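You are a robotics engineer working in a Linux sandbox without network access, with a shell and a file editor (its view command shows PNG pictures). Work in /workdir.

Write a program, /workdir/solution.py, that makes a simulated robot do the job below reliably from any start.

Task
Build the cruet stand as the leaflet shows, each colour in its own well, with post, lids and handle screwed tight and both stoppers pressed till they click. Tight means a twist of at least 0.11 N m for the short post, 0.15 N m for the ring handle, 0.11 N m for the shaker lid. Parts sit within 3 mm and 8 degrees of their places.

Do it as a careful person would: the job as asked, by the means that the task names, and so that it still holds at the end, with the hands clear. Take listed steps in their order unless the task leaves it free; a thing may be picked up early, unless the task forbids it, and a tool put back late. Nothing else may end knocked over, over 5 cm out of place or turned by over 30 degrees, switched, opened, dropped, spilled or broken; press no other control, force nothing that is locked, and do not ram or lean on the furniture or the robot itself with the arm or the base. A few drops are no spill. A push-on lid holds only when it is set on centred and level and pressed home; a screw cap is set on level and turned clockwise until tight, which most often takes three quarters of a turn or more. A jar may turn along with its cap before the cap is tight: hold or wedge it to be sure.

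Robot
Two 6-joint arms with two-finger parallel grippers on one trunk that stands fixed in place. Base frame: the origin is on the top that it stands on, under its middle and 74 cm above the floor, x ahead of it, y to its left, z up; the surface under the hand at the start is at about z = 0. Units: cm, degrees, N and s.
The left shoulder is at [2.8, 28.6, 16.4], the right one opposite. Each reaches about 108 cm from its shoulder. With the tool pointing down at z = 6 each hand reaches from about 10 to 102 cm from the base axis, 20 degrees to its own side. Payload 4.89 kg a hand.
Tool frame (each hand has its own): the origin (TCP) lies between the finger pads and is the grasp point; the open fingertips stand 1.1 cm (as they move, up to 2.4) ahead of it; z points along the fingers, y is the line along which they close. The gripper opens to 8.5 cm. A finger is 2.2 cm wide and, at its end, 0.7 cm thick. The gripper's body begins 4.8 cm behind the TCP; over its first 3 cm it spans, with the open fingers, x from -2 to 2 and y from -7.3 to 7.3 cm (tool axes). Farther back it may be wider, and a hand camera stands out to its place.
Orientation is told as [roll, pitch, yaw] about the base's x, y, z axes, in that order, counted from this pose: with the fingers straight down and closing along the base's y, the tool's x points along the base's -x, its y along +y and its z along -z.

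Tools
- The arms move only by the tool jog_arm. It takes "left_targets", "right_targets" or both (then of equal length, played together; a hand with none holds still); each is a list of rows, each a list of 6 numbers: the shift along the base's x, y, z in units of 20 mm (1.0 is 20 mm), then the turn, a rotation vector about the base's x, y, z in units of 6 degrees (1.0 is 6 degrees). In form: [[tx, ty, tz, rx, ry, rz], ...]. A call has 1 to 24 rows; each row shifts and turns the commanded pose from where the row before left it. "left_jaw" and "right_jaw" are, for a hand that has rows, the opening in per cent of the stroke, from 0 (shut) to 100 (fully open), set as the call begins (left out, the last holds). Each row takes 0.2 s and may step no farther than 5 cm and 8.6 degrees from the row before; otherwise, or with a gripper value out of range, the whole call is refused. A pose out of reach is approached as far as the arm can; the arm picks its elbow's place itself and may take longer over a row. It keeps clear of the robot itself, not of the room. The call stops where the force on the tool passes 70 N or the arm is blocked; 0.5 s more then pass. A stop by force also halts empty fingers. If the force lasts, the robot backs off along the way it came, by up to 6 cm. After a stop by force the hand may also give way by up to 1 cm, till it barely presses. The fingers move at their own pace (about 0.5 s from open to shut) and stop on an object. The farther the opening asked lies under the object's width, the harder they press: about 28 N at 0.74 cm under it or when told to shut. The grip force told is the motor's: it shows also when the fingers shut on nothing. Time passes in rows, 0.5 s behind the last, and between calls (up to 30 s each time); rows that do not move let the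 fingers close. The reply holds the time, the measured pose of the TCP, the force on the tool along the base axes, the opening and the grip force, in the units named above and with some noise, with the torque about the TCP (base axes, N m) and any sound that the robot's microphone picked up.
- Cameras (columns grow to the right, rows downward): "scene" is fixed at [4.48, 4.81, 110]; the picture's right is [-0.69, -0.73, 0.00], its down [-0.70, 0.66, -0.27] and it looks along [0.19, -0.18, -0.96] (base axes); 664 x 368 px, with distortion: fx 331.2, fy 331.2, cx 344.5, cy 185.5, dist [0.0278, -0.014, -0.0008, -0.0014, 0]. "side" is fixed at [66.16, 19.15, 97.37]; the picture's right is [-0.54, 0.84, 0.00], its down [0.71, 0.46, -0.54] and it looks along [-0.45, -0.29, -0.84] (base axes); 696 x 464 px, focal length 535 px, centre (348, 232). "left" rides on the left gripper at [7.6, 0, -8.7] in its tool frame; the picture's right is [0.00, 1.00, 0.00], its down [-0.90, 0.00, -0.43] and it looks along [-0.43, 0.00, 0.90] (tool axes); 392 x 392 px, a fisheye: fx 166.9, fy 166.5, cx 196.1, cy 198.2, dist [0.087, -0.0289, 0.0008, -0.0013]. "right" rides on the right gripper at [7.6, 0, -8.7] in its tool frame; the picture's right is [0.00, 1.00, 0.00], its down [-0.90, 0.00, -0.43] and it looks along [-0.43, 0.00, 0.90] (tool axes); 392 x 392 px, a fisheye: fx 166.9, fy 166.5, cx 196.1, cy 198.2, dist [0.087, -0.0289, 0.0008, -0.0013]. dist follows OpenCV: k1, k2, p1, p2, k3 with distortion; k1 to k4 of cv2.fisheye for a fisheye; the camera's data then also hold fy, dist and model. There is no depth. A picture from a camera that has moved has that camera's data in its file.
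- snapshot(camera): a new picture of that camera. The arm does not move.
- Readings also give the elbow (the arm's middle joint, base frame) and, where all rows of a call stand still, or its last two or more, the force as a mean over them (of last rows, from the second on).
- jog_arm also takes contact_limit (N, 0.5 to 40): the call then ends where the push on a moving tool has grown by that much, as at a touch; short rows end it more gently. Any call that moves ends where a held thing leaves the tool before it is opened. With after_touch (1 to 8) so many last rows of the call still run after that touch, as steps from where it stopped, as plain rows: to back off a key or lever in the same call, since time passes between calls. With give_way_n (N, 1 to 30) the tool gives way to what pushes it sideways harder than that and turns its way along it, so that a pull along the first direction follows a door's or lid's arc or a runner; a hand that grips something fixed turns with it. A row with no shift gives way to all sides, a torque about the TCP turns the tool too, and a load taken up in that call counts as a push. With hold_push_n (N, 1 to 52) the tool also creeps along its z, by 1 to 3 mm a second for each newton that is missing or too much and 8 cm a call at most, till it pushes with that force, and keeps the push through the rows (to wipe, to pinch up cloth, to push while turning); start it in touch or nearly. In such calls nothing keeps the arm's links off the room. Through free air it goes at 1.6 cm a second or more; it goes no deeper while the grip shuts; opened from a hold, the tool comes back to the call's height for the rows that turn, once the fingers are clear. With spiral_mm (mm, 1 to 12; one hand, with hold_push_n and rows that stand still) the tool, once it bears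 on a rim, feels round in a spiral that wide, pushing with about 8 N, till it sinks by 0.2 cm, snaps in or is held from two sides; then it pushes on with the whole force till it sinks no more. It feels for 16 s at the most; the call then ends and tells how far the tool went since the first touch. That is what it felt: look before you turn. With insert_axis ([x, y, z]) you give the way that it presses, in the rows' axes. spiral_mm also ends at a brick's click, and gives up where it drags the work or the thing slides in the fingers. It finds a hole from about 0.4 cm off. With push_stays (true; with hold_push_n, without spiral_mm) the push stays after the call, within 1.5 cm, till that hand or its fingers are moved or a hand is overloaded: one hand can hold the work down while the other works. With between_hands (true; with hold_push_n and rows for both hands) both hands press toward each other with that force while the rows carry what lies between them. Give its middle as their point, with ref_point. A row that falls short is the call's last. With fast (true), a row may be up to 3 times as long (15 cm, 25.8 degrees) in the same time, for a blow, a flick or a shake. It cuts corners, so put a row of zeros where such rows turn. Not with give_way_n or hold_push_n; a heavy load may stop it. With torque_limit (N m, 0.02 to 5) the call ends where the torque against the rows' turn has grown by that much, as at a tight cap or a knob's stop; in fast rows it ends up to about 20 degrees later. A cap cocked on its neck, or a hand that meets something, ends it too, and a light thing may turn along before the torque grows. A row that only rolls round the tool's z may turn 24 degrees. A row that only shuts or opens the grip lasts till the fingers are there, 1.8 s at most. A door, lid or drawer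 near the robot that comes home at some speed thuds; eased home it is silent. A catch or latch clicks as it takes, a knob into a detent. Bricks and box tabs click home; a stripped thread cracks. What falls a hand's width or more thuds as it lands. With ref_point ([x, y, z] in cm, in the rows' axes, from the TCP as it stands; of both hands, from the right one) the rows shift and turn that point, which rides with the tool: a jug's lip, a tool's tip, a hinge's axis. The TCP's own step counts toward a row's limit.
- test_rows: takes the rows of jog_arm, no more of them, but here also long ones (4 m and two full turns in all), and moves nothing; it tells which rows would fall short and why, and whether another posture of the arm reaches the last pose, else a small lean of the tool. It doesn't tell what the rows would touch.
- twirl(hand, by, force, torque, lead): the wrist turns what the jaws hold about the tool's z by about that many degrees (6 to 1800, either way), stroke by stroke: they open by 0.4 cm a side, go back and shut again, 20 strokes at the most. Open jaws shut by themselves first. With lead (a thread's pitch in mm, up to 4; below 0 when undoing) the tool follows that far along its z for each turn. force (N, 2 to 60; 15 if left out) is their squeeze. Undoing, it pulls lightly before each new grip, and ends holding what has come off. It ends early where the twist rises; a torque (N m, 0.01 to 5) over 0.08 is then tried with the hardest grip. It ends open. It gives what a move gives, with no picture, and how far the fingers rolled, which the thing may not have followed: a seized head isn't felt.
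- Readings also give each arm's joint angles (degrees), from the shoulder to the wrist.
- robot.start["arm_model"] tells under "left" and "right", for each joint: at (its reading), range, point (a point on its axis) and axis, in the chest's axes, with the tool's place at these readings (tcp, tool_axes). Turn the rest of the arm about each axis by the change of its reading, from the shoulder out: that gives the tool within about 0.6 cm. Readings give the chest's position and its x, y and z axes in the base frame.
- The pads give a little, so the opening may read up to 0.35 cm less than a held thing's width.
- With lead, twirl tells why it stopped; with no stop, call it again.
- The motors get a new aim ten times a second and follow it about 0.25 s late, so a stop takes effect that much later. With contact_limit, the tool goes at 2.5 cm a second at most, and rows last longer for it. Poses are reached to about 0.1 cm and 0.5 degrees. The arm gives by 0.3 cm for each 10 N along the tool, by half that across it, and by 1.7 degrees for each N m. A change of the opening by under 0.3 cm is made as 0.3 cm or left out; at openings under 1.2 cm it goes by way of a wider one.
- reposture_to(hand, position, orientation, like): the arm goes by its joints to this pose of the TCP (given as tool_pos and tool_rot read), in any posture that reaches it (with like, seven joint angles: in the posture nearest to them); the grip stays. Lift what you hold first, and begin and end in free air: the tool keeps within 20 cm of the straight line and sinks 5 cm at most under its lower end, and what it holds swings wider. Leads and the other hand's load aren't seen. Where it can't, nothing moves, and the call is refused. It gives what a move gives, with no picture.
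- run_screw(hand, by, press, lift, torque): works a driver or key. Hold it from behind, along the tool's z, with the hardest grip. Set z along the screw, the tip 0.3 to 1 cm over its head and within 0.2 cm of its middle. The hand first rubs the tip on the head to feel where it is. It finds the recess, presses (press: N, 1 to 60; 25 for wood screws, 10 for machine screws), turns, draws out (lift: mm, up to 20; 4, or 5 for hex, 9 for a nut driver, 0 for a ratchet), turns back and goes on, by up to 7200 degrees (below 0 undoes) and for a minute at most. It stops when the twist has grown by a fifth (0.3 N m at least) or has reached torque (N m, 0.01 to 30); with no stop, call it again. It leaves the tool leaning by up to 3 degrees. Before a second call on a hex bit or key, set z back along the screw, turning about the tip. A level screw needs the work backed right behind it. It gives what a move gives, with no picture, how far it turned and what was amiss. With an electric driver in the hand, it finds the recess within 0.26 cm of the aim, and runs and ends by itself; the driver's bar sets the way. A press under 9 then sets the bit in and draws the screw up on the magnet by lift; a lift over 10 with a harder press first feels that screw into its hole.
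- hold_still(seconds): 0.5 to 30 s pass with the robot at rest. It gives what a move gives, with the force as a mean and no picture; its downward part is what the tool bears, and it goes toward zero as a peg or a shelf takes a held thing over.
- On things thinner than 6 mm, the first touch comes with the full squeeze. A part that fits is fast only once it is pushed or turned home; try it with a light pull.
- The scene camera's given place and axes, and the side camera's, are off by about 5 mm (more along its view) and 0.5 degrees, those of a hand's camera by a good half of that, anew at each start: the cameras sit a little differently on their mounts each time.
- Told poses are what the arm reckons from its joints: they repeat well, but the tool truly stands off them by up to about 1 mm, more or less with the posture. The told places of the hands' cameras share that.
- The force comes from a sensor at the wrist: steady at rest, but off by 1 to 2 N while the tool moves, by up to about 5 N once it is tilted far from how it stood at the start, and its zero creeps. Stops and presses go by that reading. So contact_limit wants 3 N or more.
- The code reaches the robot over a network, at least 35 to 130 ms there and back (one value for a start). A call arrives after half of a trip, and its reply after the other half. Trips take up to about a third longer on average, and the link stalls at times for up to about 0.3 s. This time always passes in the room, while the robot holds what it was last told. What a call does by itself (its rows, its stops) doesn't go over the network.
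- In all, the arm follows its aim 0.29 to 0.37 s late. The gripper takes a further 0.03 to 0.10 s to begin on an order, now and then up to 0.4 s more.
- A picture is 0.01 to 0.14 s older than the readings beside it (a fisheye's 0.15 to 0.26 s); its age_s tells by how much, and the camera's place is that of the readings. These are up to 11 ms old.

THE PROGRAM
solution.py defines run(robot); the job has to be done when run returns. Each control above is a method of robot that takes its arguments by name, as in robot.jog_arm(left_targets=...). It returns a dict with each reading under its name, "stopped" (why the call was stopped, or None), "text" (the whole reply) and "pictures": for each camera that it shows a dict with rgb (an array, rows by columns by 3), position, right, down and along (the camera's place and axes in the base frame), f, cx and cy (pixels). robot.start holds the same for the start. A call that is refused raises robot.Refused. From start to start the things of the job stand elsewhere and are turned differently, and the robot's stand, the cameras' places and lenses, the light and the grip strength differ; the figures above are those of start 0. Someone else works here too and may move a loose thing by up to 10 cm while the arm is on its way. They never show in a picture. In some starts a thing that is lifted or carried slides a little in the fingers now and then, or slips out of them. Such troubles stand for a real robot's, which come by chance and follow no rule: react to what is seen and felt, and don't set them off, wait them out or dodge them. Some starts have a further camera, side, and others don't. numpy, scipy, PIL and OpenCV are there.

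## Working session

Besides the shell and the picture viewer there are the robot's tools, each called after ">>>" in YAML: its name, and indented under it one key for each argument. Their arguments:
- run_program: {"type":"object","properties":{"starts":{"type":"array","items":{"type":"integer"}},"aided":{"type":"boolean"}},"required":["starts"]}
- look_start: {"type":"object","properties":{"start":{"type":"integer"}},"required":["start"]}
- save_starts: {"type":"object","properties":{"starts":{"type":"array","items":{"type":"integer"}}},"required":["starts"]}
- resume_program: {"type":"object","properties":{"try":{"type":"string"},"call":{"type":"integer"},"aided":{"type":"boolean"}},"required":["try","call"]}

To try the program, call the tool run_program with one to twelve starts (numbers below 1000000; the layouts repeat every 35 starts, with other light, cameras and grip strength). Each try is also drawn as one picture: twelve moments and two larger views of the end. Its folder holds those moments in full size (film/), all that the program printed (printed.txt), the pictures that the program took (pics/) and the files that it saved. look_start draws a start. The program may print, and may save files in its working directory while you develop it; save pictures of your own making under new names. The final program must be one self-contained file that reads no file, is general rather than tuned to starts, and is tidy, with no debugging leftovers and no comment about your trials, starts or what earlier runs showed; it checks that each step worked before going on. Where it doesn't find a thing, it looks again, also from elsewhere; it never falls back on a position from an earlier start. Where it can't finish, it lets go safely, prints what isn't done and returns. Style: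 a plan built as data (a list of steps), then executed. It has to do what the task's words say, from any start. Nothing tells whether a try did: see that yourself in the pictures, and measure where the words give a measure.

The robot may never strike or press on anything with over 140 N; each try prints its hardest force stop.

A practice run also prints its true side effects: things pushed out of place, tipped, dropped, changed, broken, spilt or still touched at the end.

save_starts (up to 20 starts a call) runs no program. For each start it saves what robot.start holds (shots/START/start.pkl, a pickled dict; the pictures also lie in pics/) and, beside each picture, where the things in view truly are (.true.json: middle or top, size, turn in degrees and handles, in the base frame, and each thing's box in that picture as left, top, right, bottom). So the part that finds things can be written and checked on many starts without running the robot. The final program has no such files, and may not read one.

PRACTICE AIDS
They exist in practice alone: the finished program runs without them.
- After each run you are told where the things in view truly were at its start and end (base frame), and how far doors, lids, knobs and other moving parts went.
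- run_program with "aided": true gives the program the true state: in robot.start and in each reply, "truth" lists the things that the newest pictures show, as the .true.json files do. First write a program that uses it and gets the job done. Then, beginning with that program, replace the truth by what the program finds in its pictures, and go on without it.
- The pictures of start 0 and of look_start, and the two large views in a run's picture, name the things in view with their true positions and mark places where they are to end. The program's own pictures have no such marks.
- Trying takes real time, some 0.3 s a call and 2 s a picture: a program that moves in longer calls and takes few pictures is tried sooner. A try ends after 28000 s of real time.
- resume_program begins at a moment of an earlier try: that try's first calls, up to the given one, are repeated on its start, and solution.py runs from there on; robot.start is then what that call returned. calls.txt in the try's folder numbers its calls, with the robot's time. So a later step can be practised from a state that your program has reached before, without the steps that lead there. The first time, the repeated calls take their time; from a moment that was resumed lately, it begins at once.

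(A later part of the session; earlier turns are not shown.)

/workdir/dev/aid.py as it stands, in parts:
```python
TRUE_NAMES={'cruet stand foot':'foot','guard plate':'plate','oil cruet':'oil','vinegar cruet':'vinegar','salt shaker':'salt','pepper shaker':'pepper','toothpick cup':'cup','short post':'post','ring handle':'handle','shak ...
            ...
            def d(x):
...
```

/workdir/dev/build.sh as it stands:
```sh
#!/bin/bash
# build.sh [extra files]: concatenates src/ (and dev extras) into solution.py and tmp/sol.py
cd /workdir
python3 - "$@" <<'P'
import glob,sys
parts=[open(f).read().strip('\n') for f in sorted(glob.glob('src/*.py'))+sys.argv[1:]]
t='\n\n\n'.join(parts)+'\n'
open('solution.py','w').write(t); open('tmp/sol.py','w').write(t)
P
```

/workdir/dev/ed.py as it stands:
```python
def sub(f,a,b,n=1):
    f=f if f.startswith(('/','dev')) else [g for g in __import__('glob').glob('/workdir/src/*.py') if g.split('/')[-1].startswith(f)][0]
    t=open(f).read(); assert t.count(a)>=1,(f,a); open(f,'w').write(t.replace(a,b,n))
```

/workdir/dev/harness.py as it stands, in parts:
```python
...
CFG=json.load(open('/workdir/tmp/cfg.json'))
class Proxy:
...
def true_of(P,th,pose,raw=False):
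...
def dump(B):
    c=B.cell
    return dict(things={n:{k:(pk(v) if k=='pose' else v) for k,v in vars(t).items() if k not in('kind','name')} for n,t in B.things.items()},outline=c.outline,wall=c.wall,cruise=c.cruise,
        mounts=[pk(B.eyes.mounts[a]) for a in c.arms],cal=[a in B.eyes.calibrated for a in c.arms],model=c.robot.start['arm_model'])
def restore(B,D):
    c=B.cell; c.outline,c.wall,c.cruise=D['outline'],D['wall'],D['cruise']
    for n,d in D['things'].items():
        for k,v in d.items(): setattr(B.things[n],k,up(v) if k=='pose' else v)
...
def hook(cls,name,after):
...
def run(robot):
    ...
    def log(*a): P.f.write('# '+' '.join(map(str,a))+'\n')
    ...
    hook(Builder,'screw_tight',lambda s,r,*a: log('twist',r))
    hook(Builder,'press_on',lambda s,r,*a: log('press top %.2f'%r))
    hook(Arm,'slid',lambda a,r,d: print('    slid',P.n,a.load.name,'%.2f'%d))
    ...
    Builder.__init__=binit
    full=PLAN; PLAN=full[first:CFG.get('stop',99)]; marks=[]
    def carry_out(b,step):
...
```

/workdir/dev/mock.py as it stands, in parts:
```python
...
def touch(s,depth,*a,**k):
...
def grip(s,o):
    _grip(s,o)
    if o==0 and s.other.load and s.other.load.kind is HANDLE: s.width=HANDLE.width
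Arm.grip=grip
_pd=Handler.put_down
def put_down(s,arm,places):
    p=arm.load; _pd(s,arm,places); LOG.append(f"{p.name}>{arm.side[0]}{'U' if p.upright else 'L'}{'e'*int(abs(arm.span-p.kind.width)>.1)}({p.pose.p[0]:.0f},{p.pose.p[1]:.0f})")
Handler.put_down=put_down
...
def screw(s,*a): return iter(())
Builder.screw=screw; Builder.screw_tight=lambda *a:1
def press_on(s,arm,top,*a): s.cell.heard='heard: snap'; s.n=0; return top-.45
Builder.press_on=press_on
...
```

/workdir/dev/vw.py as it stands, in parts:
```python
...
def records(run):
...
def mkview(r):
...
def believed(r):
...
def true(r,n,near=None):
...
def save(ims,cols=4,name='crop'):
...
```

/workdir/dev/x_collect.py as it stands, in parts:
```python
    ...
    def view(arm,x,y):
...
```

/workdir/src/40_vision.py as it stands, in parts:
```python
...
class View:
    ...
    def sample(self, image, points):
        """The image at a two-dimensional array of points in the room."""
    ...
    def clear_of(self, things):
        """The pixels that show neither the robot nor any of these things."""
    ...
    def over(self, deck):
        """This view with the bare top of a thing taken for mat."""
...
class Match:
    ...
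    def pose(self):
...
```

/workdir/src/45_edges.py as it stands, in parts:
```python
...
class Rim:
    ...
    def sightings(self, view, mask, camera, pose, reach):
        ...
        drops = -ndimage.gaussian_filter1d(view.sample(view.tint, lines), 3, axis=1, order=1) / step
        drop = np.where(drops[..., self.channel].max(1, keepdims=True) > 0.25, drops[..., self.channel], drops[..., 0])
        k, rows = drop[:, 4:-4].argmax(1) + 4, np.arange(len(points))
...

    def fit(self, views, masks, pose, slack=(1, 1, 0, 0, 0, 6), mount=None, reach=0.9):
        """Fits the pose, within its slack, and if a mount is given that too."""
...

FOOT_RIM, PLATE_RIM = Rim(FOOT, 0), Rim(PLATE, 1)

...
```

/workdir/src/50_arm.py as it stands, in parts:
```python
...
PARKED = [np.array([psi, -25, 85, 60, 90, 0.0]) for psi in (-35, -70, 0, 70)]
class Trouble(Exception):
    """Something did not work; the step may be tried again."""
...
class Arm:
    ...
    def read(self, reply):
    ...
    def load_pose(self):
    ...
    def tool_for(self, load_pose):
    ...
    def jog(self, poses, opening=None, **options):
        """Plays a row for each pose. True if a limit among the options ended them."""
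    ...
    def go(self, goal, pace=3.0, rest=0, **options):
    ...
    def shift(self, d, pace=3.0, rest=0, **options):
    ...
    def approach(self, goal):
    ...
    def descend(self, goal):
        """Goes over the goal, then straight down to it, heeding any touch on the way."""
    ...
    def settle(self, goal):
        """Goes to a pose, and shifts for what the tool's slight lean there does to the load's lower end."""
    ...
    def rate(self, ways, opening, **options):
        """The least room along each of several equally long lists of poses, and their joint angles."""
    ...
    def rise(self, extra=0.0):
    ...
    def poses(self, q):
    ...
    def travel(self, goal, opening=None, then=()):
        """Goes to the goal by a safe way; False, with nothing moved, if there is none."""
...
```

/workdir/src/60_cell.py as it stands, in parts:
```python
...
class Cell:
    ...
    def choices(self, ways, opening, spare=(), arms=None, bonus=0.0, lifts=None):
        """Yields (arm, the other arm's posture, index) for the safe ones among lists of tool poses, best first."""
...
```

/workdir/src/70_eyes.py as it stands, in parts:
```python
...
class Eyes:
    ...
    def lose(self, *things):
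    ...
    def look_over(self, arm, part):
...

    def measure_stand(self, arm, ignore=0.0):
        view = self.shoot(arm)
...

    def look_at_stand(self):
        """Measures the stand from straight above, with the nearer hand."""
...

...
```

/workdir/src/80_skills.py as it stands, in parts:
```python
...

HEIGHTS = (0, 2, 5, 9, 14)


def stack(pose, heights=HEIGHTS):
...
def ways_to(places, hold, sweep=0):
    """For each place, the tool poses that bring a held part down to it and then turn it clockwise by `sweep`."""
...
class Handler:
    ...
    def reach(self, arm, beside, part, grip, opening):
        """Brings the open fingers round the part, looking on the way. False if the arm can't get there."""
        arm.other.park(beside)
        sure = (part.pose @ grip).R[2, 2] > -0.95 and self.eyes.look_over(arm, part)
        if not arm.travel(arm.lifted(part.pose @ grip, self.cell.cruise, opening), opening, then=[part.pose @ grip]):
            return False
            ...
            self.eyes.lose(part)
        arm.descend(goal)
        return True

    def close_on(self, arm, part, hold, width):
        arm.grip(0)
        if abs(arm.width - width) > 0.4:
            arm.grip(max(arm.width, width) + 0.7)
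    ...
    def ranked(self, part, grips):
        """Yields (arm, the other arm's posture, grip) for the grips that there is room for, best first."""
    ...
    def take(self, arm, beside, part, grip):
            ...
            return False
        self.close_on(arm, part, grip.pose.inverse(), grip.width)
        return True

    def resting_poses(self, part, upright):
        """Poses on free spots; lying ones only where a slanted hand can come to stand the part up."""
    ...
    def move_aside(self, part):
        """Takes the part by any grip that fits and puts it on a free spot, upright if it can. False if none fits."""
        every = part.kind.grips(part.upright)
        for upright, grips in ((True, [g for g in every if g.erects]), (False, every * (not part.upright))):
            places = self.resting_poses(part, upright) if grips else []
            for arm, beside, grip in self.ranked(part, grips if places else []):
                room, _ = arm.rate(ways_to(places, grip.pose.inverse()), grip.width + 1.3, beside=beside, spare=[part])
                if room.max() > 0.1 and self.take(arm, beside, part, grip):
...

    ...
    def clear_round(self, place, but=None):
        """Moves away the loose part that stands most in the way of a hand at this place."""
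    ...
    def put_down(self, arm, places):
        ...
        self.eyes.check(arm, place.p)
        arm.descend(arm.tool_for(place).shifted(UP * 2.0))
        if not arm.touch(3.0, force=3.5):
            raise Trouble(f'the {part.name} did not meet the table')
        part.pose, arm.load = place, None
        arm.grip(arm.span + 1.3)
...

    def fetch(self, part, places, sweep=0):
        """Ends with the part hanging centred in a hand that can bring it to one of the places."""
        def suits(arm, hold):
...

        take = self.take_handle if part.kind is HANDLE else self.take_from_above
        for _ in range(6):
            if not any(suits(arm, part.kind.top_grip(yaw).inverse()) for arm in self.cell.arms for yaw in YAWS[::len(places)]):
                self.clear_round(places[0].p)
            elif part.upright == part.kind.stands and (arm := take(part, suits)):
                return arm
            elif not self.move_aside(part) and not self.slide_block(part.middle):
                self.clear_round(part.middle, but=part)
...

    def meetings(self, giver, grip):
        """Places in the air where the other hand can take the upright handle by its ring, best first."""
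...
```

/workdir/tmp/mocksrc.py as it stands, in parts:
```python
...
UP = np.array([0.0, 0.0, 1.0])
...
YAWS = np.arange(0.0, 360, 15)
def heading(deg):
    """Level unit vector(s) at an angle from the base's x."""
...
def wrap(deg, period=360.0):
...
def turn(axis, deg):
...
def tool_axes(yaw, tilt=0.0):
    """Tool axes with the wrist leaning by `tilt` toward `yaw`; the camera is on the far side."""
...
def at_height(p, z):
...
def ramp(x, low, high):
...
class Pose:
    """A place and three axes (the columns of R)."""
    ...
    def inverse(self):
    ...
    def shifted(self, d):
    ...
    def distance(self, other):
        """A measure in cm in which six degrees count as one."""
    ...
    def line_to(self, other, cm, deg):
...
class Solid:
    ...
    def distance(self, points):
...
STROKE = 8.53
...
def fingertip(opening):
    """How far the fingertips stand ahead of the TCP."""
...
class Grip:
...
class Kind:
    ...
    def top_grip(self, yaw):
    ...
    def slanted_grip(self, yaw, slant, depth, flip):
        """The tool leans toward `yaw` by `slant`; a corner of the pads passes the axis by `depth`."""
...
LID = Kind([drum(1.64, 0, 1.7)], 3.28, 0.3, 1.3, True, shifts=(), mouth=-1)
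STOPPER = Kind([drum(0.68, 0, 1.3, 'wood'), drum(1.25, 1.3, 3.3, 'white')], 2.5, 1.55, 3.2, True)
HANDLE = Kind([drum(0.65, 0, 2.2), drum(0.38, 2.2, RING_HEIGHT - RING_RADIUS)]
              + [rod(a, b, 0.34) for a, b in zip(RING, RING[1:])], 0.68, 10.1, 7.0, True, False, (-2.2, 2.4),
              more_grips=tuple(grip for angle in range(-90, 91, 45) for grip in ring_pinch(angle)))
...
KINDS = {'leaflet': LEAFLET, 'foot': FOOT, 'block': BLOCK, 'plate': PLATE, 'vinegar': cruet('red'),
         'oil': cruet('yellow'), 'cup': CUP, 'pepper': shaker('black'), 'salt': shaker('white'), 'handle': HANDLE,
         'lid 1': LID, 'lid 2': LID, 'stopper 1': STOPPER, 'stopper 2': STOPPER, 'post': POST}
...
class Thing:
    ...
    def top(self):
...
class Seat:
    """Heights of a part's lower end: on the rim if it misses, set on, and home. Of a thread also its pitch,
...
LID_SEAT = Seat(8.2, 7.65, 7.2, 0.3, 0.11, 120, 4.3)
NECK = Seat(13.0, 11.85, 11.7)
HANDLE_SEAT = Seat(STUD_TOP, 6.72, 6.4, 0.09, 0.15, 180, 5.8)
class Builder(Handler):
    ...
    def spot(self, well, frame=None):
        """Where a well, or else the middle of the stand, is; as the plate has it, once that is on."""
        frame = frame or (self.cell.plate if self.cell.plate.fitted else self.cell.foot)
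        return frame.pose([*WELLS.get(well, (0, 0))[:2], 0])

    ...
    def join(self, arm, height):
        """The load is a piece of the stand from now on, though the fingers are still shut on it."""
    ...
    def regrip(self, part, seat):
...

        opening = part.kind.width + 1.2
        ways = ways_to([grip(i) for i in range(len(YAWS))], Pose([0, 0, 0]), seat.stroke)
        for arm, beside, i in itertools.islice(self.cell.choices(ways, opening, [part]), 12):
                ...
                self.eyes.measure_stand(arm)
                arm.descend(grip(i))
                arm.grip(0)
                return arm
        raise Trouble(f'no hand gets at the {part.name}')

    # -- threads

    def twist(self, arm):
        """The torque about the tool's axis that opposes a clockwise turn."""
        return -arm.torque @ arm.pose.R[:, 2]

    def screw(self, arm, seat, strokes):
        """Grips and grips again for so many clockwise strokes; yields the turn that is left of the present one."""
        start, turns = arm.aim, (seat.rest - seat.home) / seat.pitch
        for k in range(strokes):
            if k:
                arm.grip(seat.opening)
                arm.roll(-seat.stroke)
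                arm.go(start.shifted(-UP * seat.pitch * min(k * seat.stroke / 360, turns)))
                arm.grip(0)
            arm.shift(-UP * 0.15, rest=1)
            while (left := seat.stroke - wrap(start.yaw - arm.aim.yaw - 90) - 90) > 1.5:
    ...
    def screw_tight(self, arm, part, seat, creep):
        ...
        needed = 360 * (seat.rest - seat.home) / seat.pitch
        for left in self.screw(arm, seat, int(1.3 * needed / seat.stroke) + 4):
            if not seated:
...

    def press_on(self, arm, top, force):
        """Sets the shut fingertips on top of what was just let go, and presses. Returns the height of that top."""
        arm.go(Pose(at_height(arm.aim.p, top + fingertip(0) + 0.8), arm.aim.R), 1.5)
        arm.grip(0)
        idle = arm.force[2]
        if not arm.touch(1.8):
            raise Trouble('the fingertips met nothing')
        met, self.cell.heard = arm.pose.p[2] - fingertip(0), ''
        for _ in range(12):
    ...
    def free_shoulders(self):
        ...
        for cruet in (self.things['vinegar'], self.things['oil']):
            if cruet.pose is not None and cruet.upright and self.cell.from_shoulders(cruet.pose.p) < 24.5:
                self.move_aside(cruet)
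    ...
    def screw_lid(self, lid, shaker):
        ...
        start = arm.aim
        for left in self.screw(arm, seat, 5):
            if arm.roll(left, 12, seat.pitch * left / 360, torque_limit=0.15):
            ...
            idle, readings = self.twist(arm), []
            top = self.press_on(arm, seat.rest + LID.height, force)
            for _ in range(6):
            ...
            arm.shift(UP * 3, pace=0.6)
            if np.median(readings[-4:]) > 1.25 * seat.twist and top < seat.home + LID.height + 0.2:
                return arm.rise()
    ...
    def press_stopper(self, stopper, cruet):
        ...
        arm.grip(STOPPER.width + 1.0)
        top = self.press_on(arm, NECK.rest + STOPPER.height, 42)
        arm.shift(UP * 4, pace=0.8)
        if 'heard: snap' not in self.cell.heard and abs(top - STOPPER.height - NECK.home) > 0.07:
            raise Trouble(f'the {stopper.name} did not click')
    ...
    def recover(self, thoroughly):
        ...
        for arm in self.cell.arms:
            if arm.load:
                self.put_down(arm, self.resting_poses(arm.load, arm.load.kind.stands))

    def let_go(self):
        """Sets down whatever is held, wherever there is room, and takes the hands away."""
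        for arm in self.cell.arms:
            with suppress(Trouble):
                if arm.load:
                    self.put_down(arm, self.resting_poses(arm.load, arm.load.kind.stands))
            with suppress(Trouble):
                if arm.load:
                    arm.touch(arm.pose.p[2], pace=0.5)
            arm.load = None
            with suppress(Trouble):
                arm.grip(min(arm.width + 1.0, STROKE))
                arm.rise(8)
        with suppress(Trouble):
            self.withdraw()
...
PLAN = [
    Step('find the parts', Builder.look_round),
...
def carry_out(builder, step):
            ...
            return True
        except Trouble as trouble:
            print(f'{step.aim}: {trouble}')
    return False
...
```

```bash
cd /workdir; cat > tmp/e4.py <<'E'
import sys,glob; sys.path.insert(0,'dev')
from vw import *
import multiprocessing as mp, mock, inspect, textwrap
src=open('src/45_edges.py').read(); line=[l for l in src.splitlines() if 'drop = np.where' in l][0]
def variant(expr):
    g=dict(vars(mock)); exec(src.replace(line,'        drop = '+expr),g); return g['PLATE_RIM']
VAR={'old':'drops[...,1]','t15':'np.where(drops[...,1].max(1,keepdims=True)>.15,drops[...,1],drops[...,0])',
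'clip':'np.where(view.sample(view.rgb[...,1],lines).min(1,keepdims=True)>235,drops[...,0],drops[...,1])',
'clip2':'np.where(view.sample(view.rgb[...,1],lines).mean(1,keepdims=True)>235,drops[...,0],drops[...,1])',
'mix':'drops[...,1]+drops[...,0]*ramp(view.sample(view.rgb[...,1],lines).mean(1,keepdims=True),200,240)',
'half':'drops[...,1]+0.4*drops[...,0]'}
RIMS={k:variant(v) for k,v in VAR.items()}
def f(run):
  out={k:[] for k in VAR}
  for r in records(run):
    if 'measure_stand' in r['stack'] or 'look_at_stand' in r['stack']:
        T=believed(r)
        if not T['plate'].fitted: continue
        t=true(r,'plate')
        if not t: continue
        v=mkview(r); m=v.clear_of([x for x in T.values() if x not in (T['foot'],T['plate'])])
        for k,rim in RIMS.items():
            f=rim.fit([v],[m],T['plate'].pose); out[k].append((f.close/max(f.in_sight,1),f.play,np.linalg.norm((f.pose.p-t['centre'])[:2]),abs(wrap(f.pose.yaw-t['yaw'],180))))
  return {k:np.array(o) for k,o in out.items()}
with mp.Pool(2) as p: X=p.map(f,['046_start%d'%k for k in (2,4,5,7,8,16,29)])
for k in VAR:
    print(k.ljust(6),' | '.join('%.2f %.2f %.2f %.1f'%(x[k][:,0].min(),x[k][:,1].max(),x[k][:,2].max(),x[k][:,3].max()) for x in X))
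E
python3 tmp/e4.py
```

```text
old    0.91 0.05 0.14 0.8 | 0.12 0.54 0.72 4.5 | 0.81 0.09 0.20 1.0 | 0.86 0.05 0.16 0.5 | 0.89 0.03 0.20 0.6 | 0.81 0.03 0.13 0.4 | 0.91 0.05 0.21 0.5
t15    0.91 0.05 0.14 0.7 | 0.78 0.04 0.27 0.8 | 0.78 0.09 0.20 1.0 | 0.85 0.05 0.16 0.5 | 0.91 0.03 0.20 0.6 | 0.82 0.03 0.13 0.4 | 0.91 0.05 0.21 0.4
clip   0.91 0.05 0.14 0.8 | 0.35 0.07 0.27 1.0 | 0.81 0.09 0.20 1.0 | 0.86 0.05 0.16 0.5 | 0.89 0.03 0.20 0.6 | 0.81 0.03 0.13 0.4 | 0.91 0.05 0.21 0.5
clip2  0.91 0.05 0.14 0.8 | 0.65 0.05 0.27 0.6 | 0.81 0.09 0.20 1.0 | 0.86 0.05 0.16 0.5 | 0.89 0.03 0.20 0.6 | 0.81 0.03 0.13 0.4 | 0.91 0.05 0.21 0.5
mix    0.91 0.05 0.14 0.8 | 0.75 0.04 0.28 0.7 | 0.81 0.09 0.20 1.0 | 0.86 0.05 0.16 0.5 | 0.89 0.03 0.20 0.6 | 0.81 0.03 0.13 0.4 | 0.91 0.05 0.21 0.5
half   0.89 0.05 0.15 0.9 | 0.78 0.05 0.27 0.9 | 0.72 0.07 0.27 1.0 | 0.75 0.04 0.16 0.5 | 0.81 0.03 0.21 0.8 | 0.83 0.03 0.14 0.4 | 0.84 0.05 0.23 0.5
```

```bash
cd /workdir; sed -i 's/keepdims=True) > 0.25, drops/keepdims=True) > 0.15, drops/' src/45_edges.py; awk '/STEP 3/,/STEP 4/' runs/046_start29/trace.txt | grep -E "^#|snap" | head -20 | cut -c1-150; python3 - <<'E'
import sys; sys.path.insert(0,'/workdir/dev')
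from vw import *
ims=[r['picture']['rgb'] for r in records('046_start29') if 'measure_plate' in r['stack']]; save(ims)
E
```

```text
# STEP 3 lay the guard plate on the post
260 snap right g
# rim 1 [-0.07 -0.1   0.  ] dyaw -0.1 close 74/74 play 0.02
# AIMOFF [0.12 0.04 0.07]
266 snap left g
# check True plate err[-0.1  -0.03  0.  ] tilt0 dyaw-0
269 snap left g
# check True plate err[-0.1  -0.03  0.  ] tilt0 dyaw-0
281 snap left g
# inhand plate err[0.05 0.09 0.36] tilt34 dyaw-3
# rim 1 [ 0.07 -0.01  0.  ] dyaw -0.2 close 36/36 play 1.00
#   match oil q0.00 s0.00 [-2.1 -2.1]
#   match oil q0.00 s0.00 [-0.9 -0.9]
#   match stopper 2 q0.00 s0.00 [-0.87 -2.11]
#   match stopper 2 q0.00 s0.00 [-0.05 -0.81]
# stand foot err[-0.04 -0.04 -0.  ] tilt0 dyaw-0 None
285 snap left g
# inhand plate err[0.01 0.03 0.29] tilt34 dyaw-2
# rim 1 [-0.07 -0.01  0.  ] dyaw -0.1 close 35/35 play 1.00
#   match lid 2 q0.00 s0.00 [-2.1 -2.1]
```

View /workdir/tmp/crop.png

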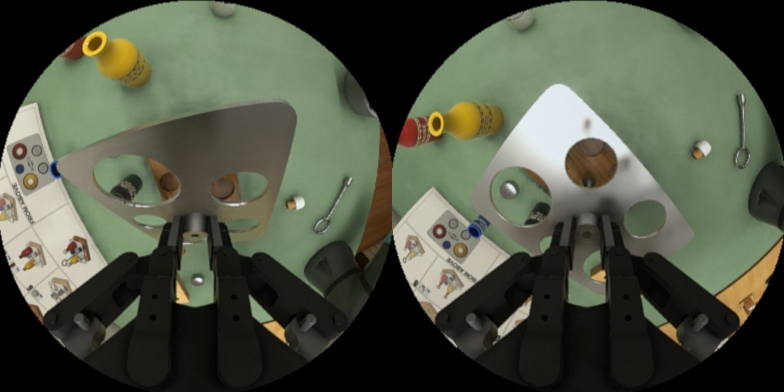

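```bash
cd /workdir; python3 - <<'E'
import sys; sys.path.insert(0,'dev')
from ed import sub
sub('80','''        sure = (part.pose @ grip).R[2, 2] > -0.95 and self.eyes.look_over(arm, part)
''','''        sure = part.perched or (part.pose @ grip).R[2, 2] > -0.95 and self.eyes.look_over(arm, part)
''')
sub('80','''        arm.descend(goal)
        return True

    def close_on''','''        arm.descend(goal)
        if part.perched and part.way == 0 and arm.touch(0.8, force=3.5):
            arm.shift(UP * 0.15)
        return True

    def close_on''')
sub('80','''        self.close_on(arm, part, grip.pose.inverse(), grip.width)
        return True
''','''        self.close_on(arm, part, grip.hold, grip.width)
        return True

    def feel_way_up(self, part):
        """Dips a corner of the shut fingers into the upper end of a standing part, to tell whether that is its mouth."""
        kind, pokes = part.kind, []
        part.pose = Pose(at_height(part.middle, 0))
        for yaw, tilt in itertools.product(YAWS, (30, -30)):
            R = tool_axes(yaw, tilt)
            corner = UP * (kind.height + 0.5) + heading(yaw) * 0.32 * np.sign(tilt)
            pokes.append(Grip(Pose(corner - R @ [-1.1 * np.sign(tilt), 0, fingertip(0)], R), 0, 0, cost=0.5 * (tilt < 0)))
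        for arm, beside, poke in self.ranked(part, pokes):
            if self.reach(arm, beside, part, poke.pose, 0):
                if arm.touch(1.1, force=4, pace=0.1) == (kind.mouth > 0):
                    part.pose = part.pose @ kind.on_head
                arm.shift(UP * 2, pace=0.5)
                arm.rise()
                return True
        return False
''')
sub('80','''        """Takes the part by any grip that fits and puts it on a free spot, upright if it can. False if none fits."""
        every = part.kind.grips(part.upright)
        for upright, grips in ((True, [g for g in every if g.erects]), (False, every * (not part.upright))):''','''        """Takes the part by any grip that fits and puts it on a free spot, upright if it can. False if none fits."""
        every = part.kind.grips(part.way)
        for upright, grips in ((True, [g for g in every if g.erects]), (False, every * (part.way < 1))):''')
sub('80','''ways_to(places, grip.pose.inverse()), grip.width + 1.3''','''ways_to(places, grip.hold), grip.width + 1.3''')
sub('80','''        arm.descend(arm.tool_for(place).shifted(UP * 2.0))
        if not arm.touch(3.0, force=3.5):
            raise Trouble(f'the {part.name} did not meet the table')
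''','''        arm.descend(arm.tool_for(place).shifted(UP * 4.0))
        if not arm.touch(6.0, force=3.5):
            raise Trouble(f'the {part.name} did not meet the table')
''')
sub('80','''    def fetch(self, part, places, sweep=0):''','''    def set_down(self, arm):
        """Frees a hand of its load, in whatever way that can be brought to the table."""
        part = arm.load
        if part.kind is HANDLE and arm.span == HANDLE.width and abs(arm.hold.R[2, 2]) > 0.95:
            arm = self.hand_over(arm, back=True)
        for upright in (True, False)[not part.kind.stands:]:
            places = self.resting_poses(part, upright)
            if places and next(self.cell.choices(ways_to(places, arm.hold), arm.span + 1.0, arms=[arm]), None):
                return self.put_down(arm, places)
        raise Trouble(f'no place for the {part.name}')

    def fetch(self, part, places, sweep=0):''')
sub('80','''        for _ in range(6):
            if not any(suits(arm, part.kind.top_grip(yaw).inverse()) for arm in self.cell.arms for yaw in YAWS[::len(places)]):
                self.clear_round(places[0].p)
            elif part.upright == part.kind.stands and (arm := take(part, suits)):
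                return arm
''','''        for _ in range(9):
            if part.kind.mouth and part.way == 0:
                self.cell.fallen.add(part.kind)
            doubtful = part.kind.mouth and part.kind in self.cell.fallen
            ready = not part.perched and (not doubtful or part.way and self.feel_way_up(part))
            if not any(suits(arm, part.kind.top_grip(yaw).inverse()) for arm in self.cell.arms for yaw in YAWS[::len(places)]):
                self.clear_round(places[0].p)
            elif ready and part.way == part.kind.stands and (arm := take(part, suits)):
                return arm
''')
a=open('src/80_skills.py').read(); i=a.index('    def meetings(')
a=a[:i]+'''    def meetings(self, arm, grip):
        """Poses of this hand on the shaft of the upright handle and of the other on its ring, in the air; best first."""
        held = [Pose([x, y, self.cell.cruise + 2], turn(UP, yaw)) for x in (24, 32, 40) for y in (-20, -8, 8, 20) for yaw in YAWS]
        room, q = arm.rate([[h @ grip, h @ grip @ BACK] for h in held], 4.0, beside=PARKED[0], cruising=True)
        options = [(i, held[i] @ HANDLE.top_grip(yaw)) for i in np.nonzero(room > 0.3)[0] for yaw in (0, 180)]
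        if not options:
            return []
        beside = np.repeat([q[i, 0] for i, _ in options], 2, axis=0)
        other, _ = arm.other.rate([[ring, ring @ BACK] for _, ring in options], 2.6, beside=beside)
        score = [min(room[i], r, 2.0) + 0.08 * min(np.linalg.norm((ring.p - self.cell.foot.pose.p)[:2]), 18)
                 for (i, ring), r in zip(options, other)]
        return [(held[options[k][0]] @ grip, options[k][1]) for k in np.argsort(score)[::-1] if other[k] > 0][:8]

    def hand_over(self, giver, back=False):
        """The other hand takes the handle from above by its ring, or takes it back by its shaft."""
        part, taker, opening = giver.load, giver.other, 4.0 if back else 2.6
        grip = HANDLE.slanted_grip(90, 90, 0.6, False) if back else giver.hold.inverse()
        giver.rise()
        for meeting in self.meetings(taker if back else giver, grip):
            here, there = meeting[::-1] if back else meeting
            if not giver.travel(here):
                continue
            giver.settle(here)
            if taker.travel(there @ BACK, opening, then=[there]):
                taker.approach(there)
                taker.grip(0)
                if abs(taker.width - HANDLE.width) > 0.3:
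                    taker.grip(opening)
                    raise Trouble('the fingers did not find the handle')
                hold = grip.inverse() if back else taker.pose.inverse() @ giver.load_pose
                taker.load, taker.hold, taker.span = part, hold, HANDLE.width
                giver.load = giver.hold = None
                giver.grip(2.6)
                giver.go(giver.aim @ BACK)
                return taker
        raise Trouble('the hands find no place to meet')

    def take_handle(self, part, suits):
        """One hand lifts the lying handle, the other takes it over."""
        takers = [arm for arm in self.cell.arms if suits(arm, HANDLE.top_grip(0).inverse())]
        grips = [grip for grip in HANDLE.grips(0) if grip.pose([0, 0, 2.4])[2] < HANDLE.top]
        for arm, beside, grip in self.ranked(part, grips):
            if arm.other in takers and self.meetings(arm, grip.pose) and self.take(arm, beside, part, grip):
                return self.hand_over(arm)
        return None
'''
open('src/80_skills.py','w').write(a)
sub('80','''HEIGHTS = (0, 2, 5, 9, 14)
''','''HEIGHTS = (0, 2, 5, 9, 14)
BACK = Pose([0, 0, -7])     # a step back along the tool
''')
sub('80','''arm.span == HANDLE.width and abs(arm.hold.R[2, 2]) > 0.95:''','''abs(arm.hold.R[2, 2]) > 0.95:''')
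# ---- fitting
sub('85','''NECK = Seat(13.0, 11.85, 11.7)''','''NECK = Seat(13.0, 11.85, 11.7, opening=3.7)''')
sub('85','''        frame = frame or (self.cell.plate if self.cell.plate.fitted else self.cell.foot)
        return frame.pose([''','''        return (frame or self.cell.deck).pose([''')
sub('85','''        opening = part.kind.width + 1.2
        ways =''','''        opening = seat.opening
        ways =''')
sub('85','''                arm.descend(grip(i))
                arm.grip(0)
                return arm
        raise Trouble(f'no hand gets at the {part.name}')
''','''                arm.descend(grip(i))
                self.shut_on(arm, part)
                return arm
        raise Trouble(f'no hand gets at the {part.name}')

    def shut_on(self, arm, part):
        arm.grip(0)
        if arm.width < part.kind.width - 0.4:
            arm.grip(part.kind.width + 1.0)
            self.came_off(part)

    def came_off(self, part):
        part.fitted = False
        self.cell.fallen.add(part.kind)
        self.eyes.lose(part)
''')
sub('85','''    def screw(self, arm, seat, strokes):''','''    def screw(self, arm, part, seat, strokes):''')
sub('85','''turns)))
                arm.grip(0)
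''','''turns)))
                self.shut_on(arm, part)
''')
sub('85','''self.screw(arm, seat, int(''','''self.screw(arm, part, seat, int(''')
sub('85','''self.screw(arm, seat, 5)''','''self.screw(arm, lid, seat, 5)''')
sub('85','''    def press_on(self, arm, top, force):
        """Sets the shut fingertips on top of what was just let go, and presses. Returns the height of that top."""
        arm.go(Pose(at_height(arm.aim.p, top + fingertip(0) + 0.8), arm.aim.R), 1.5)
        arm.grip(0)
        idle = arm.force[2]
        if not arm.touch(1.8):
            raise Trouble('the fingertips met nothing')
        met, self.cell.heard = arm.pose.p[2] - fingertip(0), \'\'''','''    def press_on(self, arm, part, seat, force):
        """Presses with the shut fingertips on the part that was just let go. Returns how high its lower end stood."""
        tips = part.kind.height + fingertip(0)
        arm.go(Pose(at_height(arm.aim.p, seat.rest + tips + 0.8), arm.aim.R), 1.5)
        arm.grip(0)
        idle = arm.force[2]
        if not arm.touch(1.8):
            self.came_off(part)
        met, self.cell.heard = arm.pose.p[2] - tips, \'\'''')
sub('85','''            top = self.press_on(arm, seat.rest + LID.height, force)''','''            height = self.press_on(arm, lid, seat, force)''')
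sub('85','''top < seat.home + LID.height + 0.2:''','''height < seat.home + 0.2:''')
sub('85','''        top = self.press_on(arm, NECK.rest + STOPPER.height, 42)''','''        height = self.press_on(arm, stopper, NECK, 42)''')
sub('85','''abs(top - STOPPER.height - NECK.home)''','''abs(height - NECK.home)''')
sub('85','''cruet.upright and''','''cruet.way and''')
sub('85','''            if arm.load:
                self.put_down(arm, self.resting_poses(arm.load, arm.load.kind.stands))

    def let_go''','''            if arm.load:
                self.set_down(arm)

    def let_go''')
sub('85','''            with suppress(Trouble):
                if arm.load:
                    self.put_down(arm, self.resting_poses(arm.load, arm.load.kind.stands))
            with suppress(Trouble):
                if arm.load:
                    arm.touch(arm.pose.p[2], pace=0.5)
            arm.load = None
            with suppress(Trouble):
                arm.grip(min(arm.width + 1.0, STROKE))
                arm.rise(8)
        with suppress(Trouble):''','''            with suppress(Exception):
                if arm.load:
                    self.set_down(arm)
        for arm in self.cell.arms:
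            with suppress(Trouble):
                if arm.load:
                    arm.touch(arm.pose.p[2], pace=0.5)
            arm.load = None
            with suppress(Trouble):
                arm.grip(min(arm.width + 1.0, STROKE))
                arm.rise(8)
        with suppress(Exception):''')
sub('90','''        except Trouble as trouble:
''','''        except Exception as trouble:    # whatever it was, the hands must not be left as they are
''')
sub('dev/mock.py',"'U' if p.upright else 'L'","'ILU'[p.way+1]")
sub('dev/mock.py',"def press_on(s,arm,top,*a): s.cell.heard='heard: snap'; s.n=0; return top-.45","def press_on(s,arm,part,seat,*a): s.cell.heard='heard: snap'; s.n=0; return seat.home")
sub('dev/mock.py',"    if o==0 and s.other.load and s.other.load.kind is HANDLE: s.width=HANDLE.width","    if o==0 and s.other.load and s.other.load.kind is HANDLE: s.width=HANDLE.width\nBuilder.shut_on=lambda *a:0")
sub('dev/harness.py',"log('press top %.2f'%r)","log('press height %.2f'%r)")
sub('dev/harness.py',"cruise=c.cruise,","cruise=c.cruise,fallen=[n for n,t in B.things.items() if t.kind in c.fallen],")
sub('dev/harness.py',"    for n,d in D['things'].items():","    c.fallen={KINDS[n] for n in D.get('fallen',())}\n    for n,d in D['things'].items():")
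sub('dev/harness.py',"    full=PLAN;","""    import builtins,traceback
    def pr(*a,**k):
        e=sys.exc_info()[1]; log('PRINT',*a); builtins.print(*a,**k)
        if e is not None and not isinstance(e,Trouble): builtins.print(traceback.format_exc()[-900:])
    globals()['print']=pr
    hook(Handler,'feel_way_up',lambda s,r,part: log('felt',r,true_of(P,part,part.pose),part.way))
    full=PLAN;""")
E
sed -i 's/part.kind.grips(part.upright)/part.kind.grips(part.way)/' tmp/st.py; time python3 dev/mock.py 0 34 2>&1 | tail -40
```

```text
1 0 ok 27s post>rL(20,-9) post>rU(52,4) lid 1>rU(34,-22) oil>rU(26,-10) stopper 2>rL(24,-2) stopper 2>rU(30,-14) 
0 0 ok 31s oil>rU(30,22) cup>rU(18,-16) lid 1>rU(18,-16) stopper 1>rL(47,-19) stopper 1>rU(18,-16) stopper 2>rL(46,-4) stopper 2>rU(46,-2) 
6 0 ok 40s lid 2>rU(28,-16) oil>rU(36,-14) stopper 1>lL(30,-8) stopper 1>lU(22,-14) stopper 2>lL(37,9) stopper 2>lU(30,26) 
11 0 ok 28s post>rL(48,-41) post>rU(20,-16) lid 2>rU(32,-22) stopper 1>rL(38,-16) stopper 1>rU(28,-16) stopper 2>rLe(41,-9) stopper 2>rU(42,0) handle>rLe(40,-16) 
14 0 ok 45s oil>rU(22,8) post>rL(55,26) post>lU(38,2) stopper 1>rL(47,-31) stopper 1>rU(46,-16) handle>rL(22,8) 
22 0 ok 25s post>lL(52,51) post>lU(32,30) pepper>lU(18,16) salt>lU(18,16) oil>rU(42,-10) stopper 1>rLe(35,-15) stopper 1>rU(46,-2) 
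ok 35 of 35
real	7m56.524s
user	14m31.397s
sys	0m53.871s
```

```bash
cd /workdir; python3 - <<'E'
import sys; sys.path.insert(0,'dev')
from ed import sub
sub('dev/harness.py',"    full=PLAN;","""    import random; rnd=random.Random(time.time()); DROP=set(rnd.sample(CFG['drop'][1],CFG['drop'][0])) if 'drop' in CFG else set()
    fol=Arm.follow
    def follow(s,legs,goal,opening):
        if s.load and s.load.name in DROP and np.linalg.norm(s.pose.p-goal.p)>6:
            DROP.discard(s.load.name); q=np.concatenate(legs); ps=s.poses(q); d=np.r_[0,np.cumsum([a.distance(b) for a,b in zip(ps,ps[1:])])]
            k=int(np.clip(np.searchsorted(d,rnd.uniform(0,.9)*d[-1]),2,len(q)-2)); fol(s,[q[:k]],ps[k-1],None); part=s.load; part.last=s.load_pose.p; s.load=s.hold=None
            rest=ps[k-1].line_to(ps[min(k+5,len(q)-1)],3,7); s.jog(rest+rest[-1:]*3,min(s.width+1.0,STROKE)); s.grip(0); s.cell.fallen.add(part.kind)
            s.rest(); P.n+=1; T=P.r.snapshot(camera=s.side)['truth']; c=s.cell.foot.pose.p
            print('   DROP',P.n,part.name,part.last.round(),'stand',c[:2].round(),'->',[(t['centre'],t['tilt']) for t in T if TRUE_NAMES.get(t['name'])==part.name.split()[0]])
            raise Trouble('dropped')
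        fol(s,legs,goal,opening)
    Arm.follow=follow
    full=PLAN;""")
E
echo '{"drop":[3,["post","plate","cup","cup","pepper","salt","lid 1","lid 2","lid 1","vinegar","oil","stopper 1","stopper 2","handle"]]}' > tmp/cfg.json; dev/build.sh dev/harness.py
```

```text
(no output)
```

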